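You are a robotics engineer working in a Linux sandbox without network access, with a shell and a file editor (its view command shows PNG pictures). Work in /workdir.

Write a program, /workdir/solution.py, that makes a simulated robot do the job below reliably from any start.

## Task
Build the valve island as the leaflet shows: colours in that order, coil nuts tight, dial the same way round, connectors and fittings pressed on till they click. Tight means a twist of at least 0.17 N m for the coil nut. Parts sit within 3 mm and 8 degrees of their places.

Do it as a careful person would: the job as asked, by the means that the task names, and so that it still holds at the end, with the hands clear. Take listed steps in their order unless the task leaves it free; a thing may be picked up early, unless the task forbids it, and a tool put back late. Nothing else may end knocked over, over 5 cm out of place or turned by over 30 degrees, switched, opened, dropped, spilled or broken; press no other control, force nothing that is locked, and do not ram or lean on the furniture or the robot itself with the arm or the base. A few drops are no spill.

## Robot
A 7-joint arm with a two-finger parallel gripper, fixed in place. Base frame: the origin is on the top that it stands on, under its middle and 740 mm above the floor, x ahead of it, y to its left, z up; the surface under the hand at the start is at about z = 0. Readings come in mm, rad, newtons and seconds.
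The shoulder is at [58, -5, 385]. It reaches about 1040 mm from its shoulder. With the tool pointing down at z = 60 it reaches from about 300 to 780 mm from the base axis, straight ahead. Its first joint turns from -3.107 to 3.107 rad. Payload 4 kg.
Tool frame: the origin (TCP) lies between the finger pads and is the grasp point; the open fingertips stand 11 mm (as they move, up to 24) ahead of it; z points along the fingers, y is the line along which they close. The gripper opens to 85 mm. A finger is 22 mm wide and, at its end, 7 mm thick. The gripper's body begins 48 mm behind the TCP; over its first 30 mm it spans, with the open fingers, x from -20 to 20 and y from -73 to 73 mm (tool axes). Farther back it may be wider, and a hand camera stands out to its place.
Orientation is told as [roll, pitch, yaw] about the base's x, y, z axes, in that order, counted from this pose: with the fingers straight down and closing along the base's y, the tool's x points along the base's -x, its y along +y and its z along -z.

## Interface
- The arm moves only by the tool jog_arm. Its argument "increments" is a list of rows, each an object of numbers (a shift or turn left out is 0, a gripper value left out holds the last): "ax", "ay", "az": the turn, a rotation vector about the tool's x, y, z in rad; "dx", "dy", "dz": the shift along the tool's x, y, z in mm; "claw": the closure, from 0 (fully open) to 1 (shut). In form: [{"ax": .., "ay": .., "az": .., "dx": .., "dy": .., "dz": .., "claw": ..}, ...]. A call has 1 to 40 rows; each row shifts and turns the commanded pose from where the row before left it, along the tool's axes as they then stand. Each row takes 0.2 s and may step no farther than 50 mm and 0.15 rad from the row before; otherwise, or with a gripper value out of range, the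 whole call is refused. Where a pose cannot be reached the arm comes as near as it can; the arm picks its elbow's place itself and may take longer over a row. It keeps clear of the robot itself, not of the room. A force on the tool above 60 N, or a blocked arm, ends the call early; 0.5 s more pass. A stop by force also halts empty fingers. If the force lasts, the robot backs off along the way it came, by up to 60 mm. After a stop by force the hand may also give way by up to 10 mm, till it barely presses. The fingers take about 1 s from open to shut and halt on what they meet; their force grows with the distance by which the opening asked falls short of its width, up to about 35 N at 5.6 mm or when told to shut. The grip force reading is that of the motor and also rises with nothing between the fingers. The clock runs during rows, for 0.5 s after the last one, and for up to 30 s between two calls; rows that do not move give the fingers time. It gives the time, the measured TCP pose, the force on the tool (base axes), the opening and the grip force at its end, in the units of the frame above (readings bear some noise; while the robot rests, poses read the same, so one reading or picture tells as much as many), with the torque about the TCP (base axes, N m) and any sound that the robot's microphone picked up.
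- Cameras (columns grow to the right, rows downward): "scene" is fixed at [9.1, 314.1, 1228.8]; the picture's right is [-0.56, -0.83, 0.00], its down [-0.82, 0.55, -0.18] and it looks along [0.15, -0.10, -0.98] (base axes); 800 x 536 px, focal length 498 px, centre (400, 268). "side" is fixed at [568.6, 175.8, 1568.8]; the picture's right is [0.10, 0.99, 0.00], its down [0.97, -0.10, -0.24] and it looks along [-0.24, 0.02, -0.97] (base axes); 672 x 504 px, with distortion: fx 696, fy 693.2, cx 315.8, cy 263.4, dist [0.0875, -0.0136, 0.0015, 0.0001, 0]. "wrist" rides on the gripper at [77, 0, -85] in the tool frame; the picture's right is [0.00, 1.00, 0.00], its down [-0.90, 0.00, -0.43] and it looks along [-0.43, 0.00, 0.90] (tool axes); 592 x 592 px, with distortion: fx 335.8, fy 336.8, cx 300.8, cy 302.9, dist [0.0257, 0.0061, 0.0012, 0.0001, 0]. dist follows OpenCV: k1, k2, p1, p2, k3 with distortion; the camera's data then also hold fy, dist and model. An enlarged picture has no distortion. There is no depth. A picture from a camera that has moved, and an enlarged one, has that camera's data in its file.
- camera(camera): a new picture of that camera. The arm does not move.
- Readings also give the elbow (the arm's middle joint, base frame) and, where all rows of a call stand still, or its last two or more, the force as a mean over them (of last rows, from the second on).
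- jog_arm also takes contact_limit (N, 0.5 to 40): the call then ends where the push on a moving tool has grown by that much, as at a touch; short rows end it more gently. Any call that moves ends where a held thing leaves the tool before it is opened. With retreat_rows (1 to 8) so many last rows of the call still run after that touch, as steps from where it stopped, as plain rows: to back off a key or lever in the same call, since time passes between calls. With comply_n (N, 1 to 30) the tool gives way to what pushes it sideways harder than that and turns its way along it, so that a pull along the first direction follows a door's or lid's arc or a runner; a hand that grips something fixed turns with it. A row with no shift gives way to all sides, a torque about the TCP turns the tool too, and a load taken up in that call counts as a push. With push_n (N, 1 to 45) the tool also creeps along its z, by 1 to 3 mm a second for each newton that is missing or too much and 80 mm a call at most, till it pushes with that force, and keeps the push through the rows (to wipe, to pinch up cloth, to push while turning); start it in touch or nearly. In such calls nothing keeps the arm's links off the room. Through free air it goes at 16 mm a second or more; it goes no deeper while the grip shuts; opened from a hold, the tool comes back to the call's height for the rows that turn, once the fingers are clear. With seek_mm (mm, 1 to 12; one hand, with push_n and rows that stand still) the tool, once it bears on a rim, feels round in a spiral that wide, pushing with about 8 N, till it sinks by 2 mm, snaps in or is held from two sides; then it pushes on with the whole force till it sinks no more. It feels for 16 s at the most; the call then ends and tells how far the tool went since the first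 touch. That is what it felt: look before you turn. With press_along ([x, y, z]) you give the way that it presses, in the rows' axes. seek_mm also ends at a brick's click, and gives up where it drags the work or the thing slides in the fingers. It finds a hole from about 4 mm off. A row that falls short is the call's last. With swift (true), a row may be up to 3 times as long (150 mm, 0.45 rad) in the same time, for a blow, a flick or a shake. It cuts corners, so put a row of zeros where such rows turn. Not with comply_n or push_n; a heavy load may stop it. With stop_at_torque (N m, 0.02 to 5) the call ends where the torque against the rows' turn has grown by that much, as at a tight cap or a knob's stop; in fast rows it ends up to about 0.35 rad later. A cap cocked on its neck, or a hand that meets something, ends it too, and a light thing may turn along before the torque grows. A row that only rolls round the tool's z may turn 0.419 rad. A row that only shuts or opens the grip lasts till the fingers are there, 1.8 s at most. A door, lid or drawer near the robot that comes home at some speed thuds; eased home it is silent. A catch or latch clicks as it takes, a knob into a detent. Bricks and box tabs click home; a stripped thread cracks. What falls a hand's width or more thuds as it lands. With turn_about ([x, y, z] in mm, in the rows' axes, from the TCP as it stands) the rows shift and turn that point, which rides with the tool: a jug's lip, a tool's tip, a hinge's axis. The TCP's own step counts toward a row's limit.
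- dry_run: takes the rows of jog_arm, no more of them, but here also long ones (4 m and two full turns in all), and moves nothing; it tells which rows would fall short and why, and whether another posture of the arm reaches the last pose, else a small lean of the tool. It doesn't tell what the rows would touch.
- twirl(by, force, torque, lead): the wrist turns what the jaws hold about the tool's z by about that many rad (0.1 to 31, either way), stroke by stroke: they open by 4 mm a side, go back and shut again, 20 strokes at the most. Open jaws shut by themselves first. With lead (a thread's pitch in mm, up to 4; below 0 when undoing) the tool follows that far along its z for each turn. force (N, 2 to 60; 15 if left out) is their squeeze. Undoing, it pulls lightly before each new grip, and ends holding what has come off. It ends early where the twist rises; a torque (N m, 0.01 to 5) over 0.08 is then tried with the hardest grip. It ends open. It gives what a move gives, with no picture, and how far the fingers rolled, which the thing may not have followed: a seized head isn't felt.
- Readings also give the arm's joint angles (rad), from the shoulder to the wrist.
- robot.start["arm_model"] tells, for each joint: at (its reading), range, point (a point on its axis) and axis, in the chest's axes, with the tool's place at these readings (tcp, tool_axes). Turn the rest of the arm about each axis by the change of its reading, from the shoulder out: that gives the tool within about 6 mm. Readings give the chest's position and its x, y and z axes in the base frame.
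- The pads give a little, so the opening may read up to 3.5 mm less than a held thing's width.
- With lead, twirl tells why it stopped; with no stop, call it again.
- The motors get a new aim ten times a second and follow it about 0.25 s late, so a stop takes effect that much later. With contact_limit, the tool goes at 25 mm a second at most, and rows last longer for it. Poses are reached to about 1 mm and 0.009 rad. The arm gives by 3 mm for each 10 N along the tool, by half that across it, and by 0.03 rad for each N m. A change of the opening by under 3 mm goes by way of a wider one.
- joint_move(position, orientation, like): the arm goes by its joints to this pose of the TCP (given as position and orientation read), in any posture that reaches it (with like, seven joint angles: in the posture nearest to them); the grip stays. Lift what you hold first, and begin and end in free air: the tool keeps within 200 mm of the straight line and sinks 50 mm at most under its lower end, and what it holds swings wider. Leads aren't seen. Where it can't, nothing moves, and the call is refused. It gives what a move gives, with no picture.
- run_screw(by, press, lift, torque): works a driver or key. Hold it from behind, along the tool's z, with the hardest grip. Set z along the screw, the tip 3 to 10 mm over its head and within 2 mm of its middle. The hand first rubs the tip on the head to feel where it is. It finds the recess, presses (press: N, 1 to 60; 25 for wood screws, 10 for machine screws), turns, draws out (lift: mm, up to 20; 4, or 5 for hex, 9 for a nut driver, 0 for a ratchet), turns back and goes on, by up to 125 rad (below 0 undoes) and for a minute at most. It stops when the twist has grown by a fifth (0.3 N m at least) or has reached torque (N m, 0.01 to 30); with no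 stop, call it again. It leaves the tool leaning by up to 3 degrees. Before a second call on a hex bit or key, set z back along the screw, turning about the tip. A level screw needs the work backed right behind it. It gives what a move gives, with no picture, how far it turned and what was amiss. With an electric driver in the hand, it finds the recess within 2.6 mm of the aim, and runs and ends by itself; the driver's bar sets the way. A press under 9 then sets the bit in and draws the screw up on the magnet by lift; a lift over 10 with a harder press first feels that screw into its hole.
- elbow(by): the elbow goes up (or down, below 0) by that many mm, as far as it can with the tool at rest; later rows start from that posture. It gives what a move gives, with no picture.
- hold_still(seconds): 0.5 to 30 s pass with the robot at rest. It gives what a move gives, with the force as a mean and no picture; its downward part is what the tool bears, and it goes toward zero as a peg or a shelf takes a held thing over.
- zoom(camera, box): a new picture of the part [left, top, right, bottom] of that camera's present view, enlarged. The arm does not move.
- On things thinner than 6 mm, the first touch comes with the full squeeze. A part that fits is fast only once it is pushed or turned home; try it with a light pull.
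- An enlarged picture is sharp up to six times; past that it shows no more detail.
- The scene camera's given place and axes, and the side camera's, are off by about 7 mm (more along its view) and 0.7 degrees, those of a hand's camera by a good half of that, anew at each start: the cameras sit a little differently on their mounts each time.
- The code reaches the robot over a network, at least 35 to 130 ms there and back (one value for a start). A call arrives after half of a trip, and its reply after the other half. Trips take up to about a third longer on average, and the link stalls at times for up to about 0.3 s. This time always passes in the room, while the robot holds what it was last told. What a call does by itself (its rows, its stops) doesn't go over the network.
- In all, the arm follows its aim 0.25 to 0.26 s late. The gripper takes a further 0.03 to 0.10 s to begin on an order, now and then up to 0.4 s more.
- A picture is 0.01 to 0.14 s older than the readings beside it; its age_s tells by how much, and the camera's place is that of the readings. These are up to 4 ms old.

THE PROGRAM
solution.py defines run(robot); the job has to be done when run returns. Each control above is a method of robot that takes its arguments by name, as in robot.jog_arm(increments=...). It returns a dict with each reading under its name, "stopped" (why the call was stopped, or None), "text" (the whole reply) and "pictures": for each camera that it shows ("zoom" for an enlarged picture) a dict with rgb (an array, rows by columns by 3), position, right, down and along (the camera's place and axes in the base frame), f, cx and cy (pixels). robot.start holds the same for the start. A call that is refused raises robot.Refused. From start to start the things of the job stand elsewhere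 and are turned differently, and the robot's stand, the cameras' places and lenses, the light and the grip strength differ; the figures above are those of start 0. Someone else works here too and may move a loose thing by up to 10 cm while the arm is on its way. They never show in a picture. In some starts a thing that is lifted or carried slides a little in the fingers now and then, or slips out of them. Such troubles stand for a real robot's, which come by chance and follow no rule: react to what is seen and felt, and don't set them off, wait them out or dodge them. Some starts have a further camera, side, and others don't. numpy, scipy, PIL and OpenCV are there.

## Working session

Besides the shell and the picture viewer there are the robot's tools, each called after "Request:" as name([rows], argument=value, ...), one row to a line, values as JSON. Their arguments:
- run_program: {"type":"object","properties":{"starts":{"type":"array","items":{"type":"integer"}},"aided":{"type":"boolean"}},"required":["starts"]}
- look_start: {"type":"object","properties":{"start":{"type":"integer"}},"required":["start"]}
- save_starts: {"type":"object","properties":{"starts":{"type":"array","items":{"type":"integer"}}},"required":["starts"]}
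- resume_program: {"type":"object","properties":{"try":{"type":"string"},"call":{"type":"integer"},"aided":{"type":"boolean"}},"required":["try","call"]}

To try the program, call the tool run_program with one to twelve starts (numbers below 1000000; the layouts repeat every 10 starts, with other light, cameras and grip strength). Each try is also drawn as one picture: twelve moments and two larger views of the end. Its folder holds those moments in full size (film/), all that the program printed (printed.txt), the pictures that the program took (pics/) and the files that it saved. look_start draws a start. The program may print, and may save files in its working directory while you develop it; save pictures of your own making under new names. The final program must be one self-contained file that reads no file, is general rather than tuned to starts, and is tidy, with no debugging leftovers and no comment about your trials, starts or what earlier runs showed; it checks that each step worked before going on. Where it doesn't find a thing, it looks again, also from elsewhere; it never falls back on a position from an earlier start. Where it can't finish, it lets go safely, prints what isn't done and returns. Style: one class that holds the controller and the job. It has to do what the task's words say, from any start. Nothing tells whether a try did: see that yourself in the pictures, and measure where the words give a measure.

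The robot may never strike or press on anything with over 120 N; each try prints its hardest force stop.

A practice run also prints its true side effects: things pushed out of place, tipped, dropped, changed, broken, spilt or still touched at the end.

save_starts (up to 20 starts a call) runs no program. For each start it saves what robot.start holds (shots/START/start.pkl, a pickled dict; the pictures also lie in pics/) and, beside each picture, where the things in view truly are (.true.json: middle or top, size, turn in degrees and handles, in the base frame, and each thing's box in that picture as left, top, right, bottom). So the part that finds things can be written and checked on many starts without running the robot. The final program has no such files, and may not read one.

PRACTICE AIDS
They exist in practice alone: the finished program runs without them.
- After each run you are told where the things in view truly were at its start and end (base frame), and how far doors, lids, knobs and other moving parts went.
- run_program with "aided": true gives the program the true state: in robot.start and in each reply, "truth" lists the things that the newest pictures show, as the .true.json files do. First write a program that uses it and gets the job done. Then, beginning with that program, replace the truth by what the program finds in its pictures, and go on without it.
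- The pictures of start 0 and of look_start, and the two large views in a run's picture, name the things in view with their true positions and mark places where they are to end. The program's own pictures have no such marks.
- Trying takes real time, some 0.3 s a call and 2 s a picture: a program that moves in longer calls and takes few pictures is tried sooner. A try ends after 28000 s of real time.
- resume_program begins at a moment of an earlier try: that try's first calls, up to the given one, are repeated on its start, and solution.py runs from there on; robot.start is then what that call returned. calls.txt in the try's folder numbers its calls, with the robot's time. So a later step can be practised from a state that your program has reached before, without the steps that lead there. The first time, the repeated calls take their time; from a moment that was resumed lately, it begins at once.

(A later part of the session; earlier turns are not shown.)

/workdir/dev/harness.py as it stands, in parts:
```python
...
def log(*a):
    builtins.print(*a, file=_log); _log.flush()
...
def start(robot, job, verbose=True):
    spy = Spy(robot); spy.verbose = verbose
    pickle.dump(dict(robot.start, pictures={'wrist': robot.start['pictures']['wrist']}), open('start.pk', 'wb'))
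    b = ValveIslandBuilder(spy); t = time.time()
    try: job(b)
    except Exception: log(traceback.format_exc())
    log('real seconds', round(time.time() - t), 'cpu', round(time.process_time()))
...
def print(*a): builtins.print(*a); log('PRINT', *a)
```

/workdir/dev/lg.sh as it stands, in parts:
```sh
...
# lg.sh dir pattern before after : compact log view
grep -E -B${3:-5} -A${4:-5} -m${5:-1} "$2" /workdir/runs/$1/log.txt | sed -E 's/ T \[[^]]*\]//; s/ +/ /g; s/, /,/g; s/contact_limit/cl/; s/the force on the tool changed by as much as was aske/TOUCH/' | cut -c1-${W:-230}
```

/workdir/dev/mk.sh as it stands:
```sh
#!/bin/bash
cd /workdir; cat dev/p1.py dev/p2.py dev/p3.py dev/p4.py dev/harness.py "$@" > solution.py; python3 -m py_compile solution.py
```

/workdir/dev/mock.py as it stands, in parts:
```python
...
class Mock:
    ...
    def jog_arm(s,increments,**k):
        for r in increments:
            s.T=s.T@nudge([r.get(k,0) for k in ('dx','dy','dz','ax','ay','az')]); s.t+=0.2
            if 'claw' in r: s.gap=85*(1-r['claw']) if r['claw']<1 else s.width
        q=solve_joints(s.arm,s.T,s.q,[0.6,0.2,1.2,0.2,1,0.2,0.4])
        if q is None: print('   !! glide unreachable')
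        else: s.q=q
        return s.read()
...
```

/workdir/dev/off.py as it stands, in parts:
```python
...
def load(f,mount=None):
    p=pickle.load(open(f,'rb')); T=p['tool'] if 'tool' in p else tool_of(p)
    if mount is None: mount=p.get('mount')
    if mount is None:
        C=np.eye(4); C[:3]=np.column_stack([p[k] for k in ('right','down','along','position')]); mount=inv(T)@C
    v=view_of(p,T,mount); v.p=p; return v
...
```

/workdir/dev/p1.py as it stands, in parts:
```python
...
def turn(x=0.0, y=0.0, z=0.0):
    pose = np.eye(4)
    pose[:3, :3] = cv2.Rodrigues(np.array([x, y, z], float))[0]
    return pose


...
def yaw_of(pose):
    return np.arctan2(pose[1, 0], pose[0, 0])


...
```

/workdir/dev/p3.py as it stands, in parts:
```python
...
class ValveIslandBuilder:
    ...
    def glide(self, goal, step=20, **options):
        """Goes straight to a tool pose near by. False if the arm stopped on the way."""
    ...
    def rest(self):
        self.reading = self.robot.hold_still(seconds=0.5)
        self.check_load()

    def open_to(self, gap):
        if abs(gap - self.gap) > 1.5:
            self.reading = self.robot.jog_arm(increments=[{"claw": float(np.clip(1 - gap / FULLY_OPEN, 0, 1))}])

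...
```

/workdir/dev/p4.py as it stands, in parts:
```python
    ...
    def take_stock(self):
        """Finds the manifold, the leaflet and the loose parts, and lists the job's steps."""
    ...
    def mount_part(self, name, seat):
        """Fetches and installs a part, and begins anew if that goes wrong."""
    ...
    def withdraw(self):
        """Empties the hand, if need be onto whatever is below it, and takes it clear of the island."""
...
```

```bash
cd /workdir; for s in 21 24 27; do echo "== $s"; grep -E "^(TT|in hand|Trace|PRINT)" runs/031_start$s/log.txt | sed -E "s/ +/ /g; s/np.float64//; s/array//; s/in hand.*\] ([0-9.]+) wide.*\] ([0-9.]+) gap (.*)/h\1,\2/; s/, None//; s/TT //; s/hold \[.*\] width/w/" | tr '\n' ' ' | sed -E "s/\('/\n('/g" | cut -c1-170; echo; done
```

```text
== 21

('connector') tilt 0.0 [447.68 3.07] w 32.2 gap 32.5 h0.7,0.76 set ((0.0), ([-0., -0., 0.])) 
('connector') tilt 0.0 [419.39 67.03] w 24.2 gap 22.4 h0.38,0.41 set ((0.0), ([-0., 0., 0.])) 
('coil') tilt 0.0 [317.09 323.43] w 32.0 gap 28.0 h0.33,0.33 set ((0.0), ([-5., -1., 0.])) 
('coil') tilt 0.0 [ 247.2 -310.68] w 66.2 gap 68.9 h0.89,0.89 set ((0.0), ([ 0., -0., 0.])) 
('body', 'red') tilt 0.0 [270.78 647.38] w 32.2 gap 30.6 h0.54,0.57 set ((0.0), ([ 1., -1., 0.])) 
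('body', 'red') tilt 0.0 [344.08 343.66] w 32.2 gap 29.7 h0.24,0.48 h0.58,0.61 set ((0.0), ([1., 2., 0.])) 
('nut') tilt 0.0 [ 168.23 -311. ] w 25.8 TROUBLE 
('nut') the fingers did not close on it 
('nut') tilt 0.0 [ 166.84 -307.99] w 25.8 gap 24.1 h0.78,0.8 set ((0.0), ([ 1., -0., 0.])) 
('cap') tilt 0.0 [ 389.66 -406.39] w 25.6 gap 22.4 h0.46,0.63 h0.57,0.57 set ((0.0), ([ 1., -1., 0.])) 
('cap') tilt 0.0 [ 460.53 -334.89] w 25.6 gap 21.8 h0.44,0.56 h0.55,0.57 set ((0.0), ([2., 1., 0.])) 
('silencer') tilt 0.0 [376.4 -88.37] w 21.2 gap 17.5 h0.6,0.61 set ((0.0), ([2., 1., 0.])) 
('silencer') tilt 0.0 [414.71 -70.37] w 21.2 gap 19.2 h0.66,0.66 set ((0.0), ([0., 2., 0.])) 
('gauge') tilt 0.0 [ 287.47 -404.58] w 40.2 gap 39.9 h0.85,0.88 set ((0.0), ([-0., 0., 0.])) 
('gauge') tilt 0.0 [ 341.07 -437.93] w 40.2 gap 38.2 h0.82,0.85 set ((0.0), ([ 0., -1., 0.])) 
('connector') tilt 0.0 [ 384.86 -265.82] w 32.2 gap 32.6 h0.74,0.76 set ((0.0), ([0., 0., 0.])) 
('connector') tilt 0.0 [ 358.82 -202.17] w 24.2 gap 22.6 h0.45,0.46 set ((0.0), ([-1., -1., 0.])) 

== 24

('connector') tilt 0.0 [388.06 42.26] w 24.2 gap 23.4 h0.4,0.43 set ((0.0), ([1., 1., 0.])) 
('connector') tilt 0.0 [ 426.94 -311.25] w 32.2 gap 32.6 h0.66,0.7 set ((0.0), ([-1., 1., 0.])) 
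('coil') tilt 0.0 [158.47 293.07] w 66.2 gap 67.9 h0.86,0.87 set ((0.0), ([ 0., -0., 0.])) 
('coil') tilt 0.0 [ 280.78 -257.19] w 66.2 gap 68.7 h0.91,0.93 set ((0.0), ([0., 0., 0.])) 
('body', 'red') tilt 0.0 [410.36 257.6 ] w 34.0 gap 30.0 h0.22,0.23 set ((0.0), ([ 1., 11., 0.])) 
('body', 'red') tilt 0.0 [ 479.37 -292.52] w 32.2 gap 30.1 h0.31,0.35 set ((0.0), ([1., 6., 0.])) 
('nut') tilt 0.0 [ 262.3 -376.93] w 25.8 TROUBLE 
('nut') the fingers did not close on it 
('nut') tilt 0.0 [ 259.31 -377.73] w 25.8 gap 24.2 h0.84,0.89 set ((0.0), ([0., 0., 0.])) 
('cap') tilt 0.0 [ 225.88 -301.74] w 25.6 gap 22.2 h0.3,0.42 h0.54,0.58 set ((0.0), ([-0., -0., 0.])) 
('cap') tilt 0.0 [ 489.61 -293.96] w 25.6 gap 23.6 h0.42,0.53 h0.58,0.56 set ((0.0), ([0., 0., 0.])) 
('silencer') tilt 0.0 [ 387.53 -484.6 ] w 21.2 gap 16.9 h0.52,0.68 h0.65,0.66 set ((0.0), ([-1., -2., 0.])) 
('silencer') tilt 0.0 [ 339.61 -438.8 ] w 21.2 gap 18.1 TROUBLE 
('silencer') it slipped out of the fingers 
('gauge') tilt 0.0 [ 520.34 -160.71] w 40.2 gap 39.6 h0.87,0.9 set ((0.0), ([-0., -0., 0.])) 
('gauge') tilt 0.0 [ 465.69 -172.54] w 40.2 gap 38.3 h0.82,0.85 set ((0.0), ([-1., 0., 0.])) 
('connector') tilt 0.0 [ 380.26 -193.35] w 32.2 gap 30.4 h0.3,0.42 h0.42,0.4 set ((0.0), ([-3., 4., 0.])) 
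('connector') tilt 0.0 [ 388.1 -346.48] w 32.2 gap 31.6 h0.59,0.66 h0.65,0.66 set ((0.0), ([-1., 1., 0.])) 

== 27

('connector') tilt 0.0 [416.15 269.44] w 32.2 gap 32.9 h0.63,0.64 set ((0.0), ([-0., -0., 0.])) 
('connector') tilt 0.0 [412.76 197.16] w 24.2 gap 22.4 h0.28,0.45 set ((0.0), ([-3., -1., 0.])) 
('coil') tilt 0.0 [427.99 344.72] w 66.2 TROUBLE 
('coil') the fingers did not close on it 
('coil') tilt 0.0 [431.52 352.83] w 31.2 gap 28.0 h0.38,0.43 set ((0.0), ([-3., -2., 0.])) 
('body', 'red') tilt 0.0 [158.88 249.1 ] w 32.2 gap 30.0 h0.21,0.26 set ((0.0), ([-5., -1., 0.])) 
('body', 'red') tilt 0.0 [ 176.42 -308.65] w 32.2 gap 30.3 h0.2,0.34 set ((0.0), ([-5., 1., 0.])) 
('nut') tilt 0.0 [ 258.02 -221.28] w 25.8 TROUBLE 
('nut') the fingers did not close on it 
('nut') tilt 0.0 [ 255.24 -219.5 ] w 25.8 TROUBLE 
('nut') the fingers did not close on it 
('cap') tilt 0.0 [ 565.74 -211.24] w 25.6 gap 23.6 h0.35,0.48 h0.56,0.63 h0.8,0.86 set ((0.0), ([2., 1., 0.])) 
('cap') tilt 0.0 [ 279.77 -334.58] none 
('silencer') tilt 0.0 [367.97 -57.94] w 21.2 gap 17.6 h0.58,0.63 set ((0.0), ([3., 2., 0.])) 
('silencer') tilt 0.0 [414.61 -68.87] w 21.2 gap 17.8 h0.56,0.57 set ((0.0), ([-1., -3., 0.])) 
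('gauge') tilt 0.0 [400.49 15.54] w 40.2 gap 39.5 h0.85,0.9 set ((0.0), ([ 0., -0., 0.])) 
('gauge') tilt 0.0 [418.13 -35.61] w 40.2 gap 38.0 h0.89,0.91 set ((0.0), ([-1., -0., 0.])) 
('connector') tilt 0.0 [ 456.14 -133.89] w 24.2 gap 23.3 h0.47,0.51 set ((0.0), ([-0., -1., 0.])) 
('connector') tilt 0.0 [ 463.37 -173.17] w 24.2 gap 21.7 h0.29,0.43 h0.43,0.49 set ((0.0), ([9., 3., 0.])) 
```

```bash
cd /workdir
for t in 0.28 0.22 0.19; do echo $t $(cat runs/027*/log.txt | grep "stop_at_torque': $t" | wc -l) $(cat runs/027*/log.txt | grep "stop_at_torque': $t" | grep -c "torque grew"); done
cat runs/027*/log.txt | grep "stop_at_torque': 0.28" | sed -E 's/.* T \[[^,]*, [^,]*, ([^]]*)\] gap ([0-9.]+) ([0-9.]+).*/\1/' | sort -n | tr '\n' ' '; echo
python3 - <<'E'
import re,glob,numpy as np,collections
S=collections.defaultdict(list)
for f in glob.glob('/workdir/runs/027*/log.txt'):
    k=None
    for l in open(f):
        if l.startswith('====='): k=l.split("'")[1]
        if l.startswith('seated'):
            v=np.array(re.findall(r'-?\d+\.\d*',l),float); S[k].append((v[6],np.linalg.norm(v[:3]),v[2],abs(v[5])))
for k,v in S.items():
    v=np.array(v); print(k,len(v),'share min',np.sort(v[:,0])[:3],'off max',np.sort(v[:,1])[-3:].round(1),'z',v[:,2].min(),v[:,2].max(),'yaw',v[:,3].max())
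E
cat dev/p[1-4].py | awk 'length>120' | wc -l
```

```text
0.28 48 39
0.22 9 4
0.19 5 5
-0.29 -0.27 -0.24 -0.23 -0.23 -0.22 -0.21 -0.21 -0.21 -0.2 -0.2 -0.19 -0.19 -0.18 -0.18 -0.17 -0.16 -0.16 -0.15 -0.15 -0.15 -0.15 -0.14 -0.14 -0.14 -0.13 -0.12 -0.11 -0.11 -0.1 -0.06 -0.06 -0.06 -0.05 -0.05 -0.03 -0.02 -0.01 0.05 0.08 0.09 0.1 0.1 0.1 0.1 0.14 0.19 0.24 
body 48 share min [0.77 0.78 0.79] off max [1.  1.  1.2] z -0.72 0.39 yaw 0.47
coil 48 share min [0.78 0.82 0.83] off max [1.  1.  1.3] z -0.4 0.86 yaw 0.38
nut 48 share min [0.65 0.65 0.65] off max [1.8 1.8 2. ] z -1.08 1.73 yaw 0.0
connector 46 share min [0.86 0.87 0.87] off max [1.5 1.6 2.3] z -0.78 2.2 yaw 1.05
silencer 22 share min [0.83 0.85 0.85] off max [0.9 0.9 1.1] z -0.24 0.84 yaw 0.0
cap 11 share min [0.82 0.83 0.83] off max [0.8 0.9 0.9] z 0.06 0.7 yaw 0.0
gauge 11 share min [0.86 0.86 0.87] off max [0.6 0.8 0.9] z -0.43 0.29 yaw 0.33
48
```

```bash
cd /workdir; for f in runs/027*/log.txt runs/024*/log.txt; do if grep -q "stop_at_torque': 0.22" $f; then echo $f; grep -E -B1 "stop_at_torque': 0.(28|22|19)" $f | grep -v '^--' | sed -E "s/^ *([0-9]+) jog_arm ([0-9]+) (\{.stop_at_torque.: ([0-9.]+)\})? t [^]]*\] \[[^,]*, [^,]*, ([^]]*)\].* T \[[^,]*, [^,]*, ([^]]*)\] gap ([0-9.]+) ([0-9.]+) q [^]]*\] *(stopped in row [0-9]+)?.*/\4 yaw \5 T \6 g \7 \8 \9/" | paste - - | head -12; fi; done | cut -c1-140
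```

```text
runs/027_start62/log.txt
 yaw -2.538 T -0.03 g 23.5 25.4 	0.28 yaw -2.801 T -0.02 g 23.5 25.9 stopped in row 3
 yaw -2.536 T 0.03 g 23.6 25.5 	0.28 yaw 2.548 T 0.1 g 23.3 25.8 
 yaw -2.54 T -0.07 g 23.7 26.0 	0.22 yaw -2.736 T 0.02 g 23.3 25.4 stopped in row 4
 yaw -2.536 T 0.02 g 23.7 25.8 	0.28 yaw -2.845 T -0.01 g 23.7 25.6 stopped in row 4
 yaw -2.538 T 0.05 g 23.2 25.8 	0.28 yaw 2.543 T 0.1 g 24.0 26.2 
 yaw -2.536 T 0.1 g 23.9 25.8 	0.22 yaw -2.904 T -0.07 g 23.0 25.5 stopped in row 5
runs/027_start63/log.txt
 yaw -2.54 T -0.04 g 24.1 20.7 	0.28 yaw 2.541 T 0.14 g 24.1 20.3 
 yaw -2.538 T 0.04 g 23.7 20.9 	0.22 yaw 2.546 T 0.12 g 24.0 20.3 
 yaw -2.541 T 0.06 g 23.6 20.7 	0.19 yaw -3.032 T 0.04 g 23.4 21.0 stopped in row 6
 yaw -2.534 T -0.01 g 23.7 20.4 	0.28 yaw 2.545 T 0.09 g 23.0 20.9 
 yaw -2.538 T 0.04 g 23.7 21.1 	0.22 yaw 2.547 T 0.06 g 22.9 20.5 
 yaw -2.536 T -0.01 g 23.6 20.8 	0.19 yaw -2.717 T -0.04 g 23.5 20.8 stopped in row 3
 yaw -2.542 T 0.05 g 23.5 19.9 	0.28 yaw 2.545 T 0.08 g 23.7 21.4 
 yaw -2.541 T 0.0 g 23.3 20.9 	0.22 yaw 2.545 T 0.08 g 24.0 20.7 
 yaw -2.541 T -0.02 g 23.4 21.0 	0.19 yaw -2.984 T -0.01 g 23.4 20.5 stopped in row 6
 yaw -2.54 T 0.02 g 23.8 20.8 	0.28 yaw 2.548 T 0.19 g 23.1 20.7 
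 yaw -2.539 T -0.06 g 23.4 20.8 	0.22 yaw -2.698 T 0.06 g 23.4 20.9 stopped in row 3
runs/027_start69/log.txt
 yaw -2.531 T 0.05 g 23.9 23.6 	0.28 yaw -3.115 T -0.05 g 23.5 24.2 stopped in row 6
 yaw -2.541 T 0.0 g 23.4 23.7 	0.28 yaw 2.548 T 0.1 g 24.2 23.4 
 yaw -2.538 T -0.05 g 23.7 23.5 	0.22 yaw -2.944 T -0.11 g 23.1 24.5 stopped in row 5
 yaw -2.536 T 0.02 g 23.9 24.0 	0.28 yaw 2.555 T 0.24 g 23.6 23.5 
 yaw -2.536 T -0.11 g 23.1 24.2 	0.22 yaw 2.557 T 0.22 g 23.4 23.9 
 yaw -2.536 T 0.06 g 23.6 23.3 	0.19 yaw -2.608 T 0.03 g 23.2 24.0 stopped in row 3
 yaw -2.534 T 0.0 g 23.4 23.9 	0.28 yaw 2.548 T 0.1 g 23.8 23.6 
 yaw -2.534 T -0.08 g 24.1 23.6 	0.22 yaw 2.543 T 0.0 g 24.1 23.7 
 yaw -2.534 T -0.08 g 24.1 23.8 	0.19 yaw -2.909 T -0.04 g 23.1 23.8 stopped in row 5
runs/024_start52/log.txt
 yaw -2.546 T 0.03 g 23.6 28.1 	0.28 yaw -2.963 T -0.16 g 23.5 27.6 stopped in row 4
 yaw -2.547 T 0.04 g 24.1 27.7 	0.28 yaw 3.058 T -0.09 g 23.0 27.8 stopped in row 7
 yaw -2.543 T 0.0 g 24.3 27.5 	0.28 yaw 3.086 T -0.06 g 23.2 28.2 stopped in row 7
 yaw -2.547 T 0.05 g 23.8 27.9 	0.28 yaw 2.539 T 0.13 g 24.0 27.5 
 yaw -2.545 T -0.04 g 24.2 27.8 	0.22 yaw -2.882 T -0.14 g 23.2 27.5 stopped in row 4
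runs/024_start56/log.txt
 yaw -2.541 T -0.03 g 24.0 27.9 	0.28 yaw 2.545 T 0.03 g 24.0 27.8 
 yaw -2.543 T 0.1 g 24.2 27.8 	0.22 yaw 2.545 T 0.08 g 24.2 27.7 
 yaw -2.543 T -0.07 g 24.1 27.7 	0.19 yaw -2.917 T 0.1 g 23.2 28.2 stopped in row 5
 yaw -2.545 T 0.01 g 23.4 27.4 	0.28 yaw -3.0 T -0.03 g 23.4 28.6 stopped in row 5
 yaw -2.534 T 0.02 g 23.6 27.4 	0.28 yaw 2.85 T 0.02 g 23.6 28.0 stopped in row 9
 yaw -2.54 T 0.05 g 24.0 27.8 	0.28 yaw -3.107 T -0.01 g 23.6 27.5 stopped in row 6
runs/024_start58/log.txt
 yaw -2.545 T 0.02 g 24.0 21.9 	0.28 yaw 2.543 T 0.19 g 23.7 21.3 
 yaw -2.546 T -0.14 g 23.1 22.0 	0.22 yaw -2.594 T -0.01 g 23.1 21.4 stopped in row 2
 yaw -2.546 T -0.03 g 23.7 21.9 	0.28 yaw -2.943 T -0.06 g 23.3 21.5 stopped in row 4
 yaw -2.543 T 0.05 g 24.3 21.7 	0.28 yaw -3.139 T -0.06 g 23.2 22.1 stopped in row 6
 yaw -2.552 T 0.0 g 23.7 21.8 	0.28 yaw 2.538 T 0.02 g 23.7 21.8 
 yaw -2.548 T 0.02 g 24.0 21.5 	0.22 yaw -2.819 T -0.01 g 23.3 21.8 stopped in row 3
```

```bash
cd /workdir; cat > dev/e9.py <<'E'
def nut_yaw(b):
    b.robot.camera(camera="wrist")
    for t in b.robot.truth or []:
        if isinstance(t, dict) and t.get('name') == 'coil nut' and t['centre'][2] > 60: return t['yaw']
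def job(b):
    b.take_stock()
    b.steps = [b.steps[i] for i in (0, 4, 8)] + b.steps
    stroke = b.stroke
    def probe(centred, reach, gap, twist):
        if gap:
            r = stroke(centred, reach, gap, twist)
            if r: log('TT light stop', nut_yaw(b))
            return r
        b.open_to(31.5); b.glide(centred @ turn(z=-0.6), 2); b.open_to(0)
        log('TT closed', nut_yaw(b), b.reading['grasp_force'])
        for k in range(22):
            b.glide(b.aim @ turn(z=0.03)); ts = [b.reading['ft_torque'][2]]
            for _ in range(3): b.rest(); ts.append(b.reading['ft_torque'][2])
            log('TT q', round(np.degrees(yaw_of(b.pose)), 1), 'T', round(np.mean(ts), 3), 'nut', nut_yaw(b))
        for tw in (0.28, 0.22, 0.19):
            log('TT stroke', tw, stroke(centred, 0.6, 0, tw), nut_yaw(b))
        for rep in range(3):
            b.open_to(31.5); b.glide(centred @ turn(z=-0.8), 2); b.open_to(0)
            b.reading = b.robot.jog_arm(increments=[{'az': 0.4}] * 4, stop_at_torque=0.28); b.aim = b.pose
            log('TT fast', bool(b.reading['stopped']), nut_yaw(b))
        return True
    b.stroke = probe
    for _ in range(3):
        b.mount_part(*b.steps[0]); b.steps.pop(0)
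    b.withdraw()
def run(robot): start(robot, job)
E
dev/mk.sh dev/e9.py
```

```text
(no output)
```

Request:
run_program(starts=[63,64,58], aided=true)

```text
start 63: the program ran to its end; ended at 625 s after 392 calls; force stops 0; side effects: none; picture: runs/032_start63/film.png
truly, at the start (base frame, mm): valve body middle [199.0, 392.0, 12.0], turned 133.0 degrees; solenoid coil middle [247.0, 291.0, 15.0], turned -74.0 degrees; valve body middle [386.0, 63.0, 12.0], turned -42.0 degrees; solenoid coil middle [192.0, 71.0, 15.0], turned -175.0 degrees; valve body middle [133.0, 248.0, 12.0], turned 173.0 degrees; solenoid coil middle [406.0, -101.0, 15.0], turned 147.0 degrees; valve body middle [343.0, 189.0, 12.0], turned 43.0 degrees; solenoid coil middle [458.0, 361.0, 15.0], turned 20.0 degrees; coil nut middle [421.0, -223.0, 7.0], turned -54.0 degrees; coil connector middle [395.0, -313.0, 13.0], turned 6.0 degrees; coil nut middle [163.0, -497.0, 7.0], turned 102.0 degrees; coil connector middle [384.0, -559.0, 13.0], turned 138.0 degrees; coil nut middle [160.0, -290.0, 7.0], turned -49.0 degrees; coil connector middle [333.0, -383.0, 13.0], turned -111.0 degrees; coil nut middle [470.0, -392.0, 7.0], turned 23.0 degrees; coil connector middle [323.0, -638.0, 13.0], turned 3.0 degrees
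truly, at the end (base frame, mm): valve body middle [287.0, 10.0, 50.0], turned -90.0 degrees; solenoid coil middle [247.0, 291.0, 15.0], turned -74.0 degrees; valve body middle [386.0, 63.0, 12.0], turned -42.0 degrees; solenoid coil middle [287.0, 10.0, 77.0], turned -91.0 degrees; valve body middle [133.0, 248.0, 12.0], turned 173.0 degrees; solenoid coil middle [406.0, -101.0, 15.0], turned 147.0 degrees; valve body middle [343.0, 189.0, 12.0], turned 43.0 degrees; solenoid coil middle [458.0, 361.0, 15.0], turned 20.0 degrees; coil nut middle [302.0, 10.0, 99.0], turned -40.0 degrees; coil connector middle [395.0, -313.0, 13.0], turned 6.0 degrees; coil nut middle [163.0, -497.0, 7.0], turned 102.0 degrees; coil connector middle [384.0, -559.0, 13.0], turned 138.0 degrees; coil nut middle [160.0, -290.0, 7.0], turned -49.0 degrees; coil connector middle [333.0, -383.0, 13.0], turned -111.0 degrees; coil nut middle [470.0, -392.0, 7.0], turned 23.0 degrees; coil connector middle [323.0, -638.0, 13.0], turned 3.0 degrees

start 64: the program ran to its end; ended at 591 s after 381 calls; force stops 0; side effects: none; picture: runs/032_start64/film.png
truly, at the start (base frame, mm): valve body middle [241.0, 381.0, 12.0], turned 27.0 degrees; solenoid coil middle [158.0, 293.0, 15.0], turned 79.0 degrees; valve body middle [410.0, 257.0, 12.0], turned -167.0 degrees; solenoid coil middle [145.0, 473.0, 15.0], turned 73.0 degrees; valve body middle [281.0, 530.0, 12.0], turned 16.0 degrees; solenoid coil middle [396.0, 421.0, 15.0], turned -159.0 degrees; valve body middle [505.0, 519.0, 12.0], turned -171.0 degrees; solenoid coil middle [335.0, 334.0, 15.0], turned 125.0 degrees; coil nut middle [390.0, -33.0, 7.0], turned 97.0 degrees; coil connector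 middle [573.0, -219.0, 13.0], turned -54.0 degrees; coil nut middle [383.0, -116.0, 7.0], turned 163.0 degrees; coil connector middle [388.0, 42.0, 13.0], turned 74.0 degrees; coil nut middle [173.0, -309.0, 7.0], turned -89.0 degrees; coil connector middle [558.0, -371.0, 13.0], turned 129.0 degrees; coil nut middle [262.0, -377.0, 7.0], turned 36.0 degrees; coil connector middle [381.0, -193.0, 13.0], turned -61.0 degrees
truly, at the end (base frame, mm): valve body middle [287.0, 210.0, 50.0], turned -90.0 degrees; solenoid coil middle [158.0, 293.0, 15.0], turned 79.0 degrees; valve body middle [410.0, 257.0, 12.0], turned -167.0 degrees; solenoid coil middle [145.0, 473.0, 15.0], turned 73.0 degrees; valve body middle [281.0, 530.0, 12.0], turned 16.0 degrees; solenoid coil middle [396.0, 421.0, 15.0], turned -159.0 degrees; valve body middle [505.0, 519.0, 12.0], turned -171.0 degrees; solenoid coil middle [287.0, 210.0, 77.0], turned -90.0 degrees; coil nut middle [302.0, 210.0, 99.0], turned 85.0 degrees; coil connector middle [573.0, -219.0, 13.0], turned -54.0 degrees; coil nut middle [383.0, -116.0, 7.0], turned 163.0 degrees; coil connector middle [388.0, 42.0, 13.0], turned 74.0 degrees; coil nut middle [173.0, -309.0, 7.0], turned -89.0 degrees; coil connector middle [558.0, -371.0, 13.0], turned 129.0 degrees; coil nut middle [262.0, -377.0, 7.0], turned 36.0 degrees; coil connector middle [381.0, -193.0, 13.0], turned -61.0 degrees

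start 58: the program ran to its end; ended at 590 s after 375 calls; force stops 0; side effects: none; picture: runs/032_start58/film.png
truly, at the start (base frame, mm): valve body middle [533.0, 447.0, 12.0], turned -149.0 degrees; solenoid coil middle [428.0, 115.0, 15.0], turned -41.0 degrees; valve body middle [441.0, 368.0, 12.0], turned 60.0 degrees; solenoid coil middle [184.0, 300.0, 15.0], turned 132.0 degrees; valve body middle [157.0, 395.0, 12.0], turned -52.0 degrees; solenoid coil middle [331.0, 503.0, 15.0], turned -7.0 degrees; valve body middle [299.0, 399.0, 12.0], turned 153.0 degrees; solenoid coil middle [361.0, 651.0, 15.0], turned -120.0 degrees; coil nut middle [122.0, -268.0, 7.0], turned 59.0 degrees; coil connector middle [373.0, -252.0, 13.0], turned -126.0 degrees; coil nut middle [397.0, -162.0, 7.0], turned -177.0 degrees; coil connector middle [393.0, -90.0, 13.0], turned 155.0 degrees; coil nut middle [452.0, -377.0, 7.0], turned -173.0 degrees; coil connector middle [293.0, -254.0, 13.0], turned -143.0 degrees; coil nut middle [466.0, -292.0, 7.0], turned -116.0 degrees; coil connector middle [43.0, -171.0, 13.0], turned 125.0 degrees
truly, at the end (base frame, mm): valve body middle [287.0, 210.0, 50.0], turned -91.0 degrees; solenoid coil middle [428.0, 115.0, 15.0], turned -41.0 degrees; valve body middle [441.0, 368.0, 12.0], turned 60.0 degrees; solenoid coil middle [287.0, 210.0, 77.0], turned -90.0 degrees; valve body middle [157.0, 395.0, 12.0], turned -52.0 degrees; solenoid coil middle [331.0, 503.0, 15.0], turned -7.0 degrees; valve body middle [299.0, 399.0, 12.0], turned 153.0 degrees; solenoid coil middle [361.0, 651.0, 15.0], turned -120.0 degrees; coil nut middle [122.0, -268.0, 7.0], turned 59.0 degrees; coil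 connector middle [373.0, -252.0, 13.0], turned -126.0 degrees; coil nut middle [302.0, 210.0, 99.0], turned -163.0 degrees; coil connector middle [393.0, -90.0, 13.0], turned 155.0 degrees; coil nut middle [452.0, -377.0, 7.0], turned -173.0 degrees; coil connector middle [293.0, -254.0, 13.0], turned -143.0 degrees; coil nut middle [466.0, -292.0, 7.0], turned -116.0 degrees; coil connector middle [43.0, -171.0, 13.0], turned 125.0 degrees
```

```bash
cd /workdir; for s in 63 58 64; do echo "== $s"; grep -E "^(TT|Trace)" runs/032_start$s/log.txt | sed -E 's/TT //; s/^q [-0-9.]+ T //; s/ nut /:/' | tr '\n' ';'; echo; done
```

```text
== 63
light stop -21.0;closed -21.0 20.7;0.048:-21.0;0.022:-21.0;0.0:-21.0;-0.03:-21.0;0.052:-21.0;0.05:-22.0;0.047:-24.0;0.042:-25.0;0.07:-26.0;0.092:-28.0;0.048:-29.0;0.098:-30.0;0.09:-32.0;0.09:-33.0;0.142:-34.0;0.12:-35.0;0.098:-37.0;0.192:-38.0;0.112:-38.0;0.095:-38.0;0.088:-38.0;0.063:-38.0;stroke 0.28 False -38.0;stroke 0.22 False -39.0;stroke 0.19 True -39.0;fast False -39.0;fast False -40.0;fast False -40.0;
== 58
light stop -144.0;closed -144.0 21.5;0.057:-146.0;0.06:-147.0;0.055:-147.0;0.035:-147.0;0.04:-147.0;0.02:-147.0;-0.03:-147.0;0.007:-147.0;0.07:-147.0;0.062:-148.0;0.055:-149.0;0.075:-150.0;0.095:-152.0;0.088:-153.0;0.082:-155.0;0.085:-156.0;0.112:-157.0;0.162:-159.0;0.13:-160.0;0.148:-161.0;0.118:-161.0;0.13:-161.0;stroke 0.28 False -162.0;stroke 0.22 True -162.0;stroke 0.19 True -162.0;fast False -162.0;fast False -163.0;fast False -163.0;
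== 64
light stop 96.0;closed 96.0 39.5;0.085:94.0;-0.042:93.0;0.04:91.0;0.048:90.0;-0.015:88.0;0.162:87.0;-0.01:88.0;-0.118:88.0;-0.052:88.0;0.058:89.0;0.01:89.0;-0.06:88.0;0.125:87.0;0.092:86.0;-0.002:84.0;0.07:83.0;0.02:82.0;0.142:81.0;0.123:80.0;0.17:79.0;0.218:77.0;0.215:76.0;stroke 0.28 True 74.0;stroke 0.22 True 74.0;stroke 0.19 True 74.0;fast True 73.0;fast True 72.0;fast True 85.0;
```

```bash
cd /workdir; grep -E "stop_at_torque': 0.(28|22|19)|^TT (fast|stroke)" runs/032_start64/log.txt | sed -E 's/ +/ /g; s/F \[[^]]*\]//; s/q \[[^]]*\]//' | cut -c1-200; python3 - <<'E'
import pickle
f=open('/workdir/runs/032_start64/replies.pk','rb'); last=None
while f.peek(1):
    n,k,l=pickle.load(f)
    if l.get('stopped') and 'torque' in l['stopped']: last=l
print(last['text'])
E
```

```text
 349 jog_arm 10 {'stop_at_torque': 0.28} t 562.1 [301.7, 209.8, 118.7] [0.0, 0.002, -2.653]  T [0.02, 0.1, -0.15] gap 23.3 39.6  stopped in row 3: the torque grew by the amount asked; the commanded p 
TT stroke 0.28 True 74.0
 354 jog_arm 10 {'stop_at_torque': 0.22} t 566.0 [302.8, 210.3, 118.7] [0.0, 0.002, -2.628]  T [-0.2, -0.12, -0.1] gap 23.0 40.3  stopped in row 3: the torque grew by the amount asked; the commanded p
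TT stroke 0.22 True 74.0
 359 jog_arm 10 {'stop_at_torque': 0.19} t 569.8 [301.1, 209.4, 118.6] [0.002, 0.002, -2.616]  T [-0.21, -0.12, -0.1] gap 23.0 39.8  stopped in row 3: the torque grew by the amount asked; the commande
TT stroke 0.19 True 74.0
 364 jog_arm 4 {'stop_at_torque': 0.28} t 574.2 [302.1, 210.2, 119.4] [-0.002, 0.0, -2.705]  T [-0.21, -0.09, -0.03] gap 23.3 39.3  stopped in row 2: the torque grew by the amount asked; the commanded
TT fast True 73.0
 369 jog_arm 4 {'stop_at_torque': 0.28} t 578.5 [300.5, 209.3, 118.3] [-0.002, -0.002, -2.745]  T [-0.04, 0.01, -0.09] gap 23.5 39.6  stopped in row 3: the torque grew by the amount asked; the command
TT fast True 72.0
 374 jog_arm 4 {'stop_at_torque': 0.28} t 582.9 [301.4, 209.3, 118.6] [0.002, -0.002, -2.414]  T [0.12, 0.16, -0.19] gap 23.1 39.4  stopped in row 2: the torque grew by the amount asked; the commanded
TT fast True 85.0
time: 582.9
position: [301.4, 209.3, 118.6]
orientation: [0.002, -0.002, -2.414]
force: [-2.2, -1.0, 2.6]
ft_torque: [0.12, 0.16, -0.19]
finger_gap: 23.1
grasp_force: 39.4
joint angles: [0.639, 0.607, -0.096, 2.272, 0.213, 0.272, -0.195]
elbow: [257.3, 137.5, 730.7]
joints allow a turn about the tool's z of: [4.363, -4.363]
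chest position: [0.1, -0.1, 384.9]
chest axes: [[1.0, 0.0, 0.0], [0.0, 1.0, 0.0001], [0.0, -0.0001, 1.0]]
stopped in row 2: the torque grew by the amount asked; the commanded pose is now the measured one
```

```bash
cd /workdir; wc -l dev/p?.py; cat dev/mk.sh; cat dev/full.py; cat dev/e9.py
```

```text
  435 dev/p1.py
  375 dev/p2.py
  360 dev/p3.py
  416 dev/p4.py
 1586 total
#!/bin/bash
cd /workdir; cat dev/p1.py dev/p2.py dev/p3.py dev/p4.py dev/harness.py "$@" > solution.py; python3 -m py_compile solution.py
def run(robot): start(robot, lambda b: b.build())
def nut_yaw(b):
    b.robot.camera(camera="wrist")
    for t in b.robot.truth or []:
        if isinstance(t, dict) and t.get('name') == 'coil nut' and t['centre'][2] > 60: return t['yaw']
def job(b):
    b.take_stock()
    b.steps = [b.steps[i] for i in (0, 4, 8)] + b.steps
    stroke = b.stroke
    def probe(centred, reach, gap, twist):
        if gap:
            r = stroke(centred, reach, gap, twist)
            if r: log('TT light stop', nut_yaw(b))
            return r
        b.open_to(31.5); b.glide(centred @ turn(z=-0.6), 2); b.open_to(0)
        log('TT closed', nut_yaw(b), b.reading['grasp_force'])
        for k in range(22):
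            b.glide(b.aim @ turn(z=0.03)); ts = [b.reading['ft_torque'][2]]
            for _ in range(3): b.rest(); ts.append(b.reading['ft_torque'][2])
            log('TT q', round(np.degrees(yaw_of(b.pose)), 1), 'T', round(np.mean(ts), 3), 'nut', nut_yaw(b))
        for tw in (0.28, 0.22, 0.19):
            log('TT stroke', tw, stroke(centred, 0.6, 0, tw), nut_yaw(b))
        for rep in range(3):
            b.open_to(31.5); b.glide(centred @ turn(z=-0.8), 2); b.open_to(0)
            b.reading = b.robot.jog_arm(increments=[{'az': 0.4}] * 4, stop_at_torque=0.28); b.aim = b.pose
            log('TT fast', bool(b.reading['stopped']), nut_yaw(b))
        return True
    b.stroke = probe
    for _ in range(3):
        b.mount_part(*b.steps[0]); b.steps.pop(0)
    b.withdraw()
def run(robot): start(robot, job)
```

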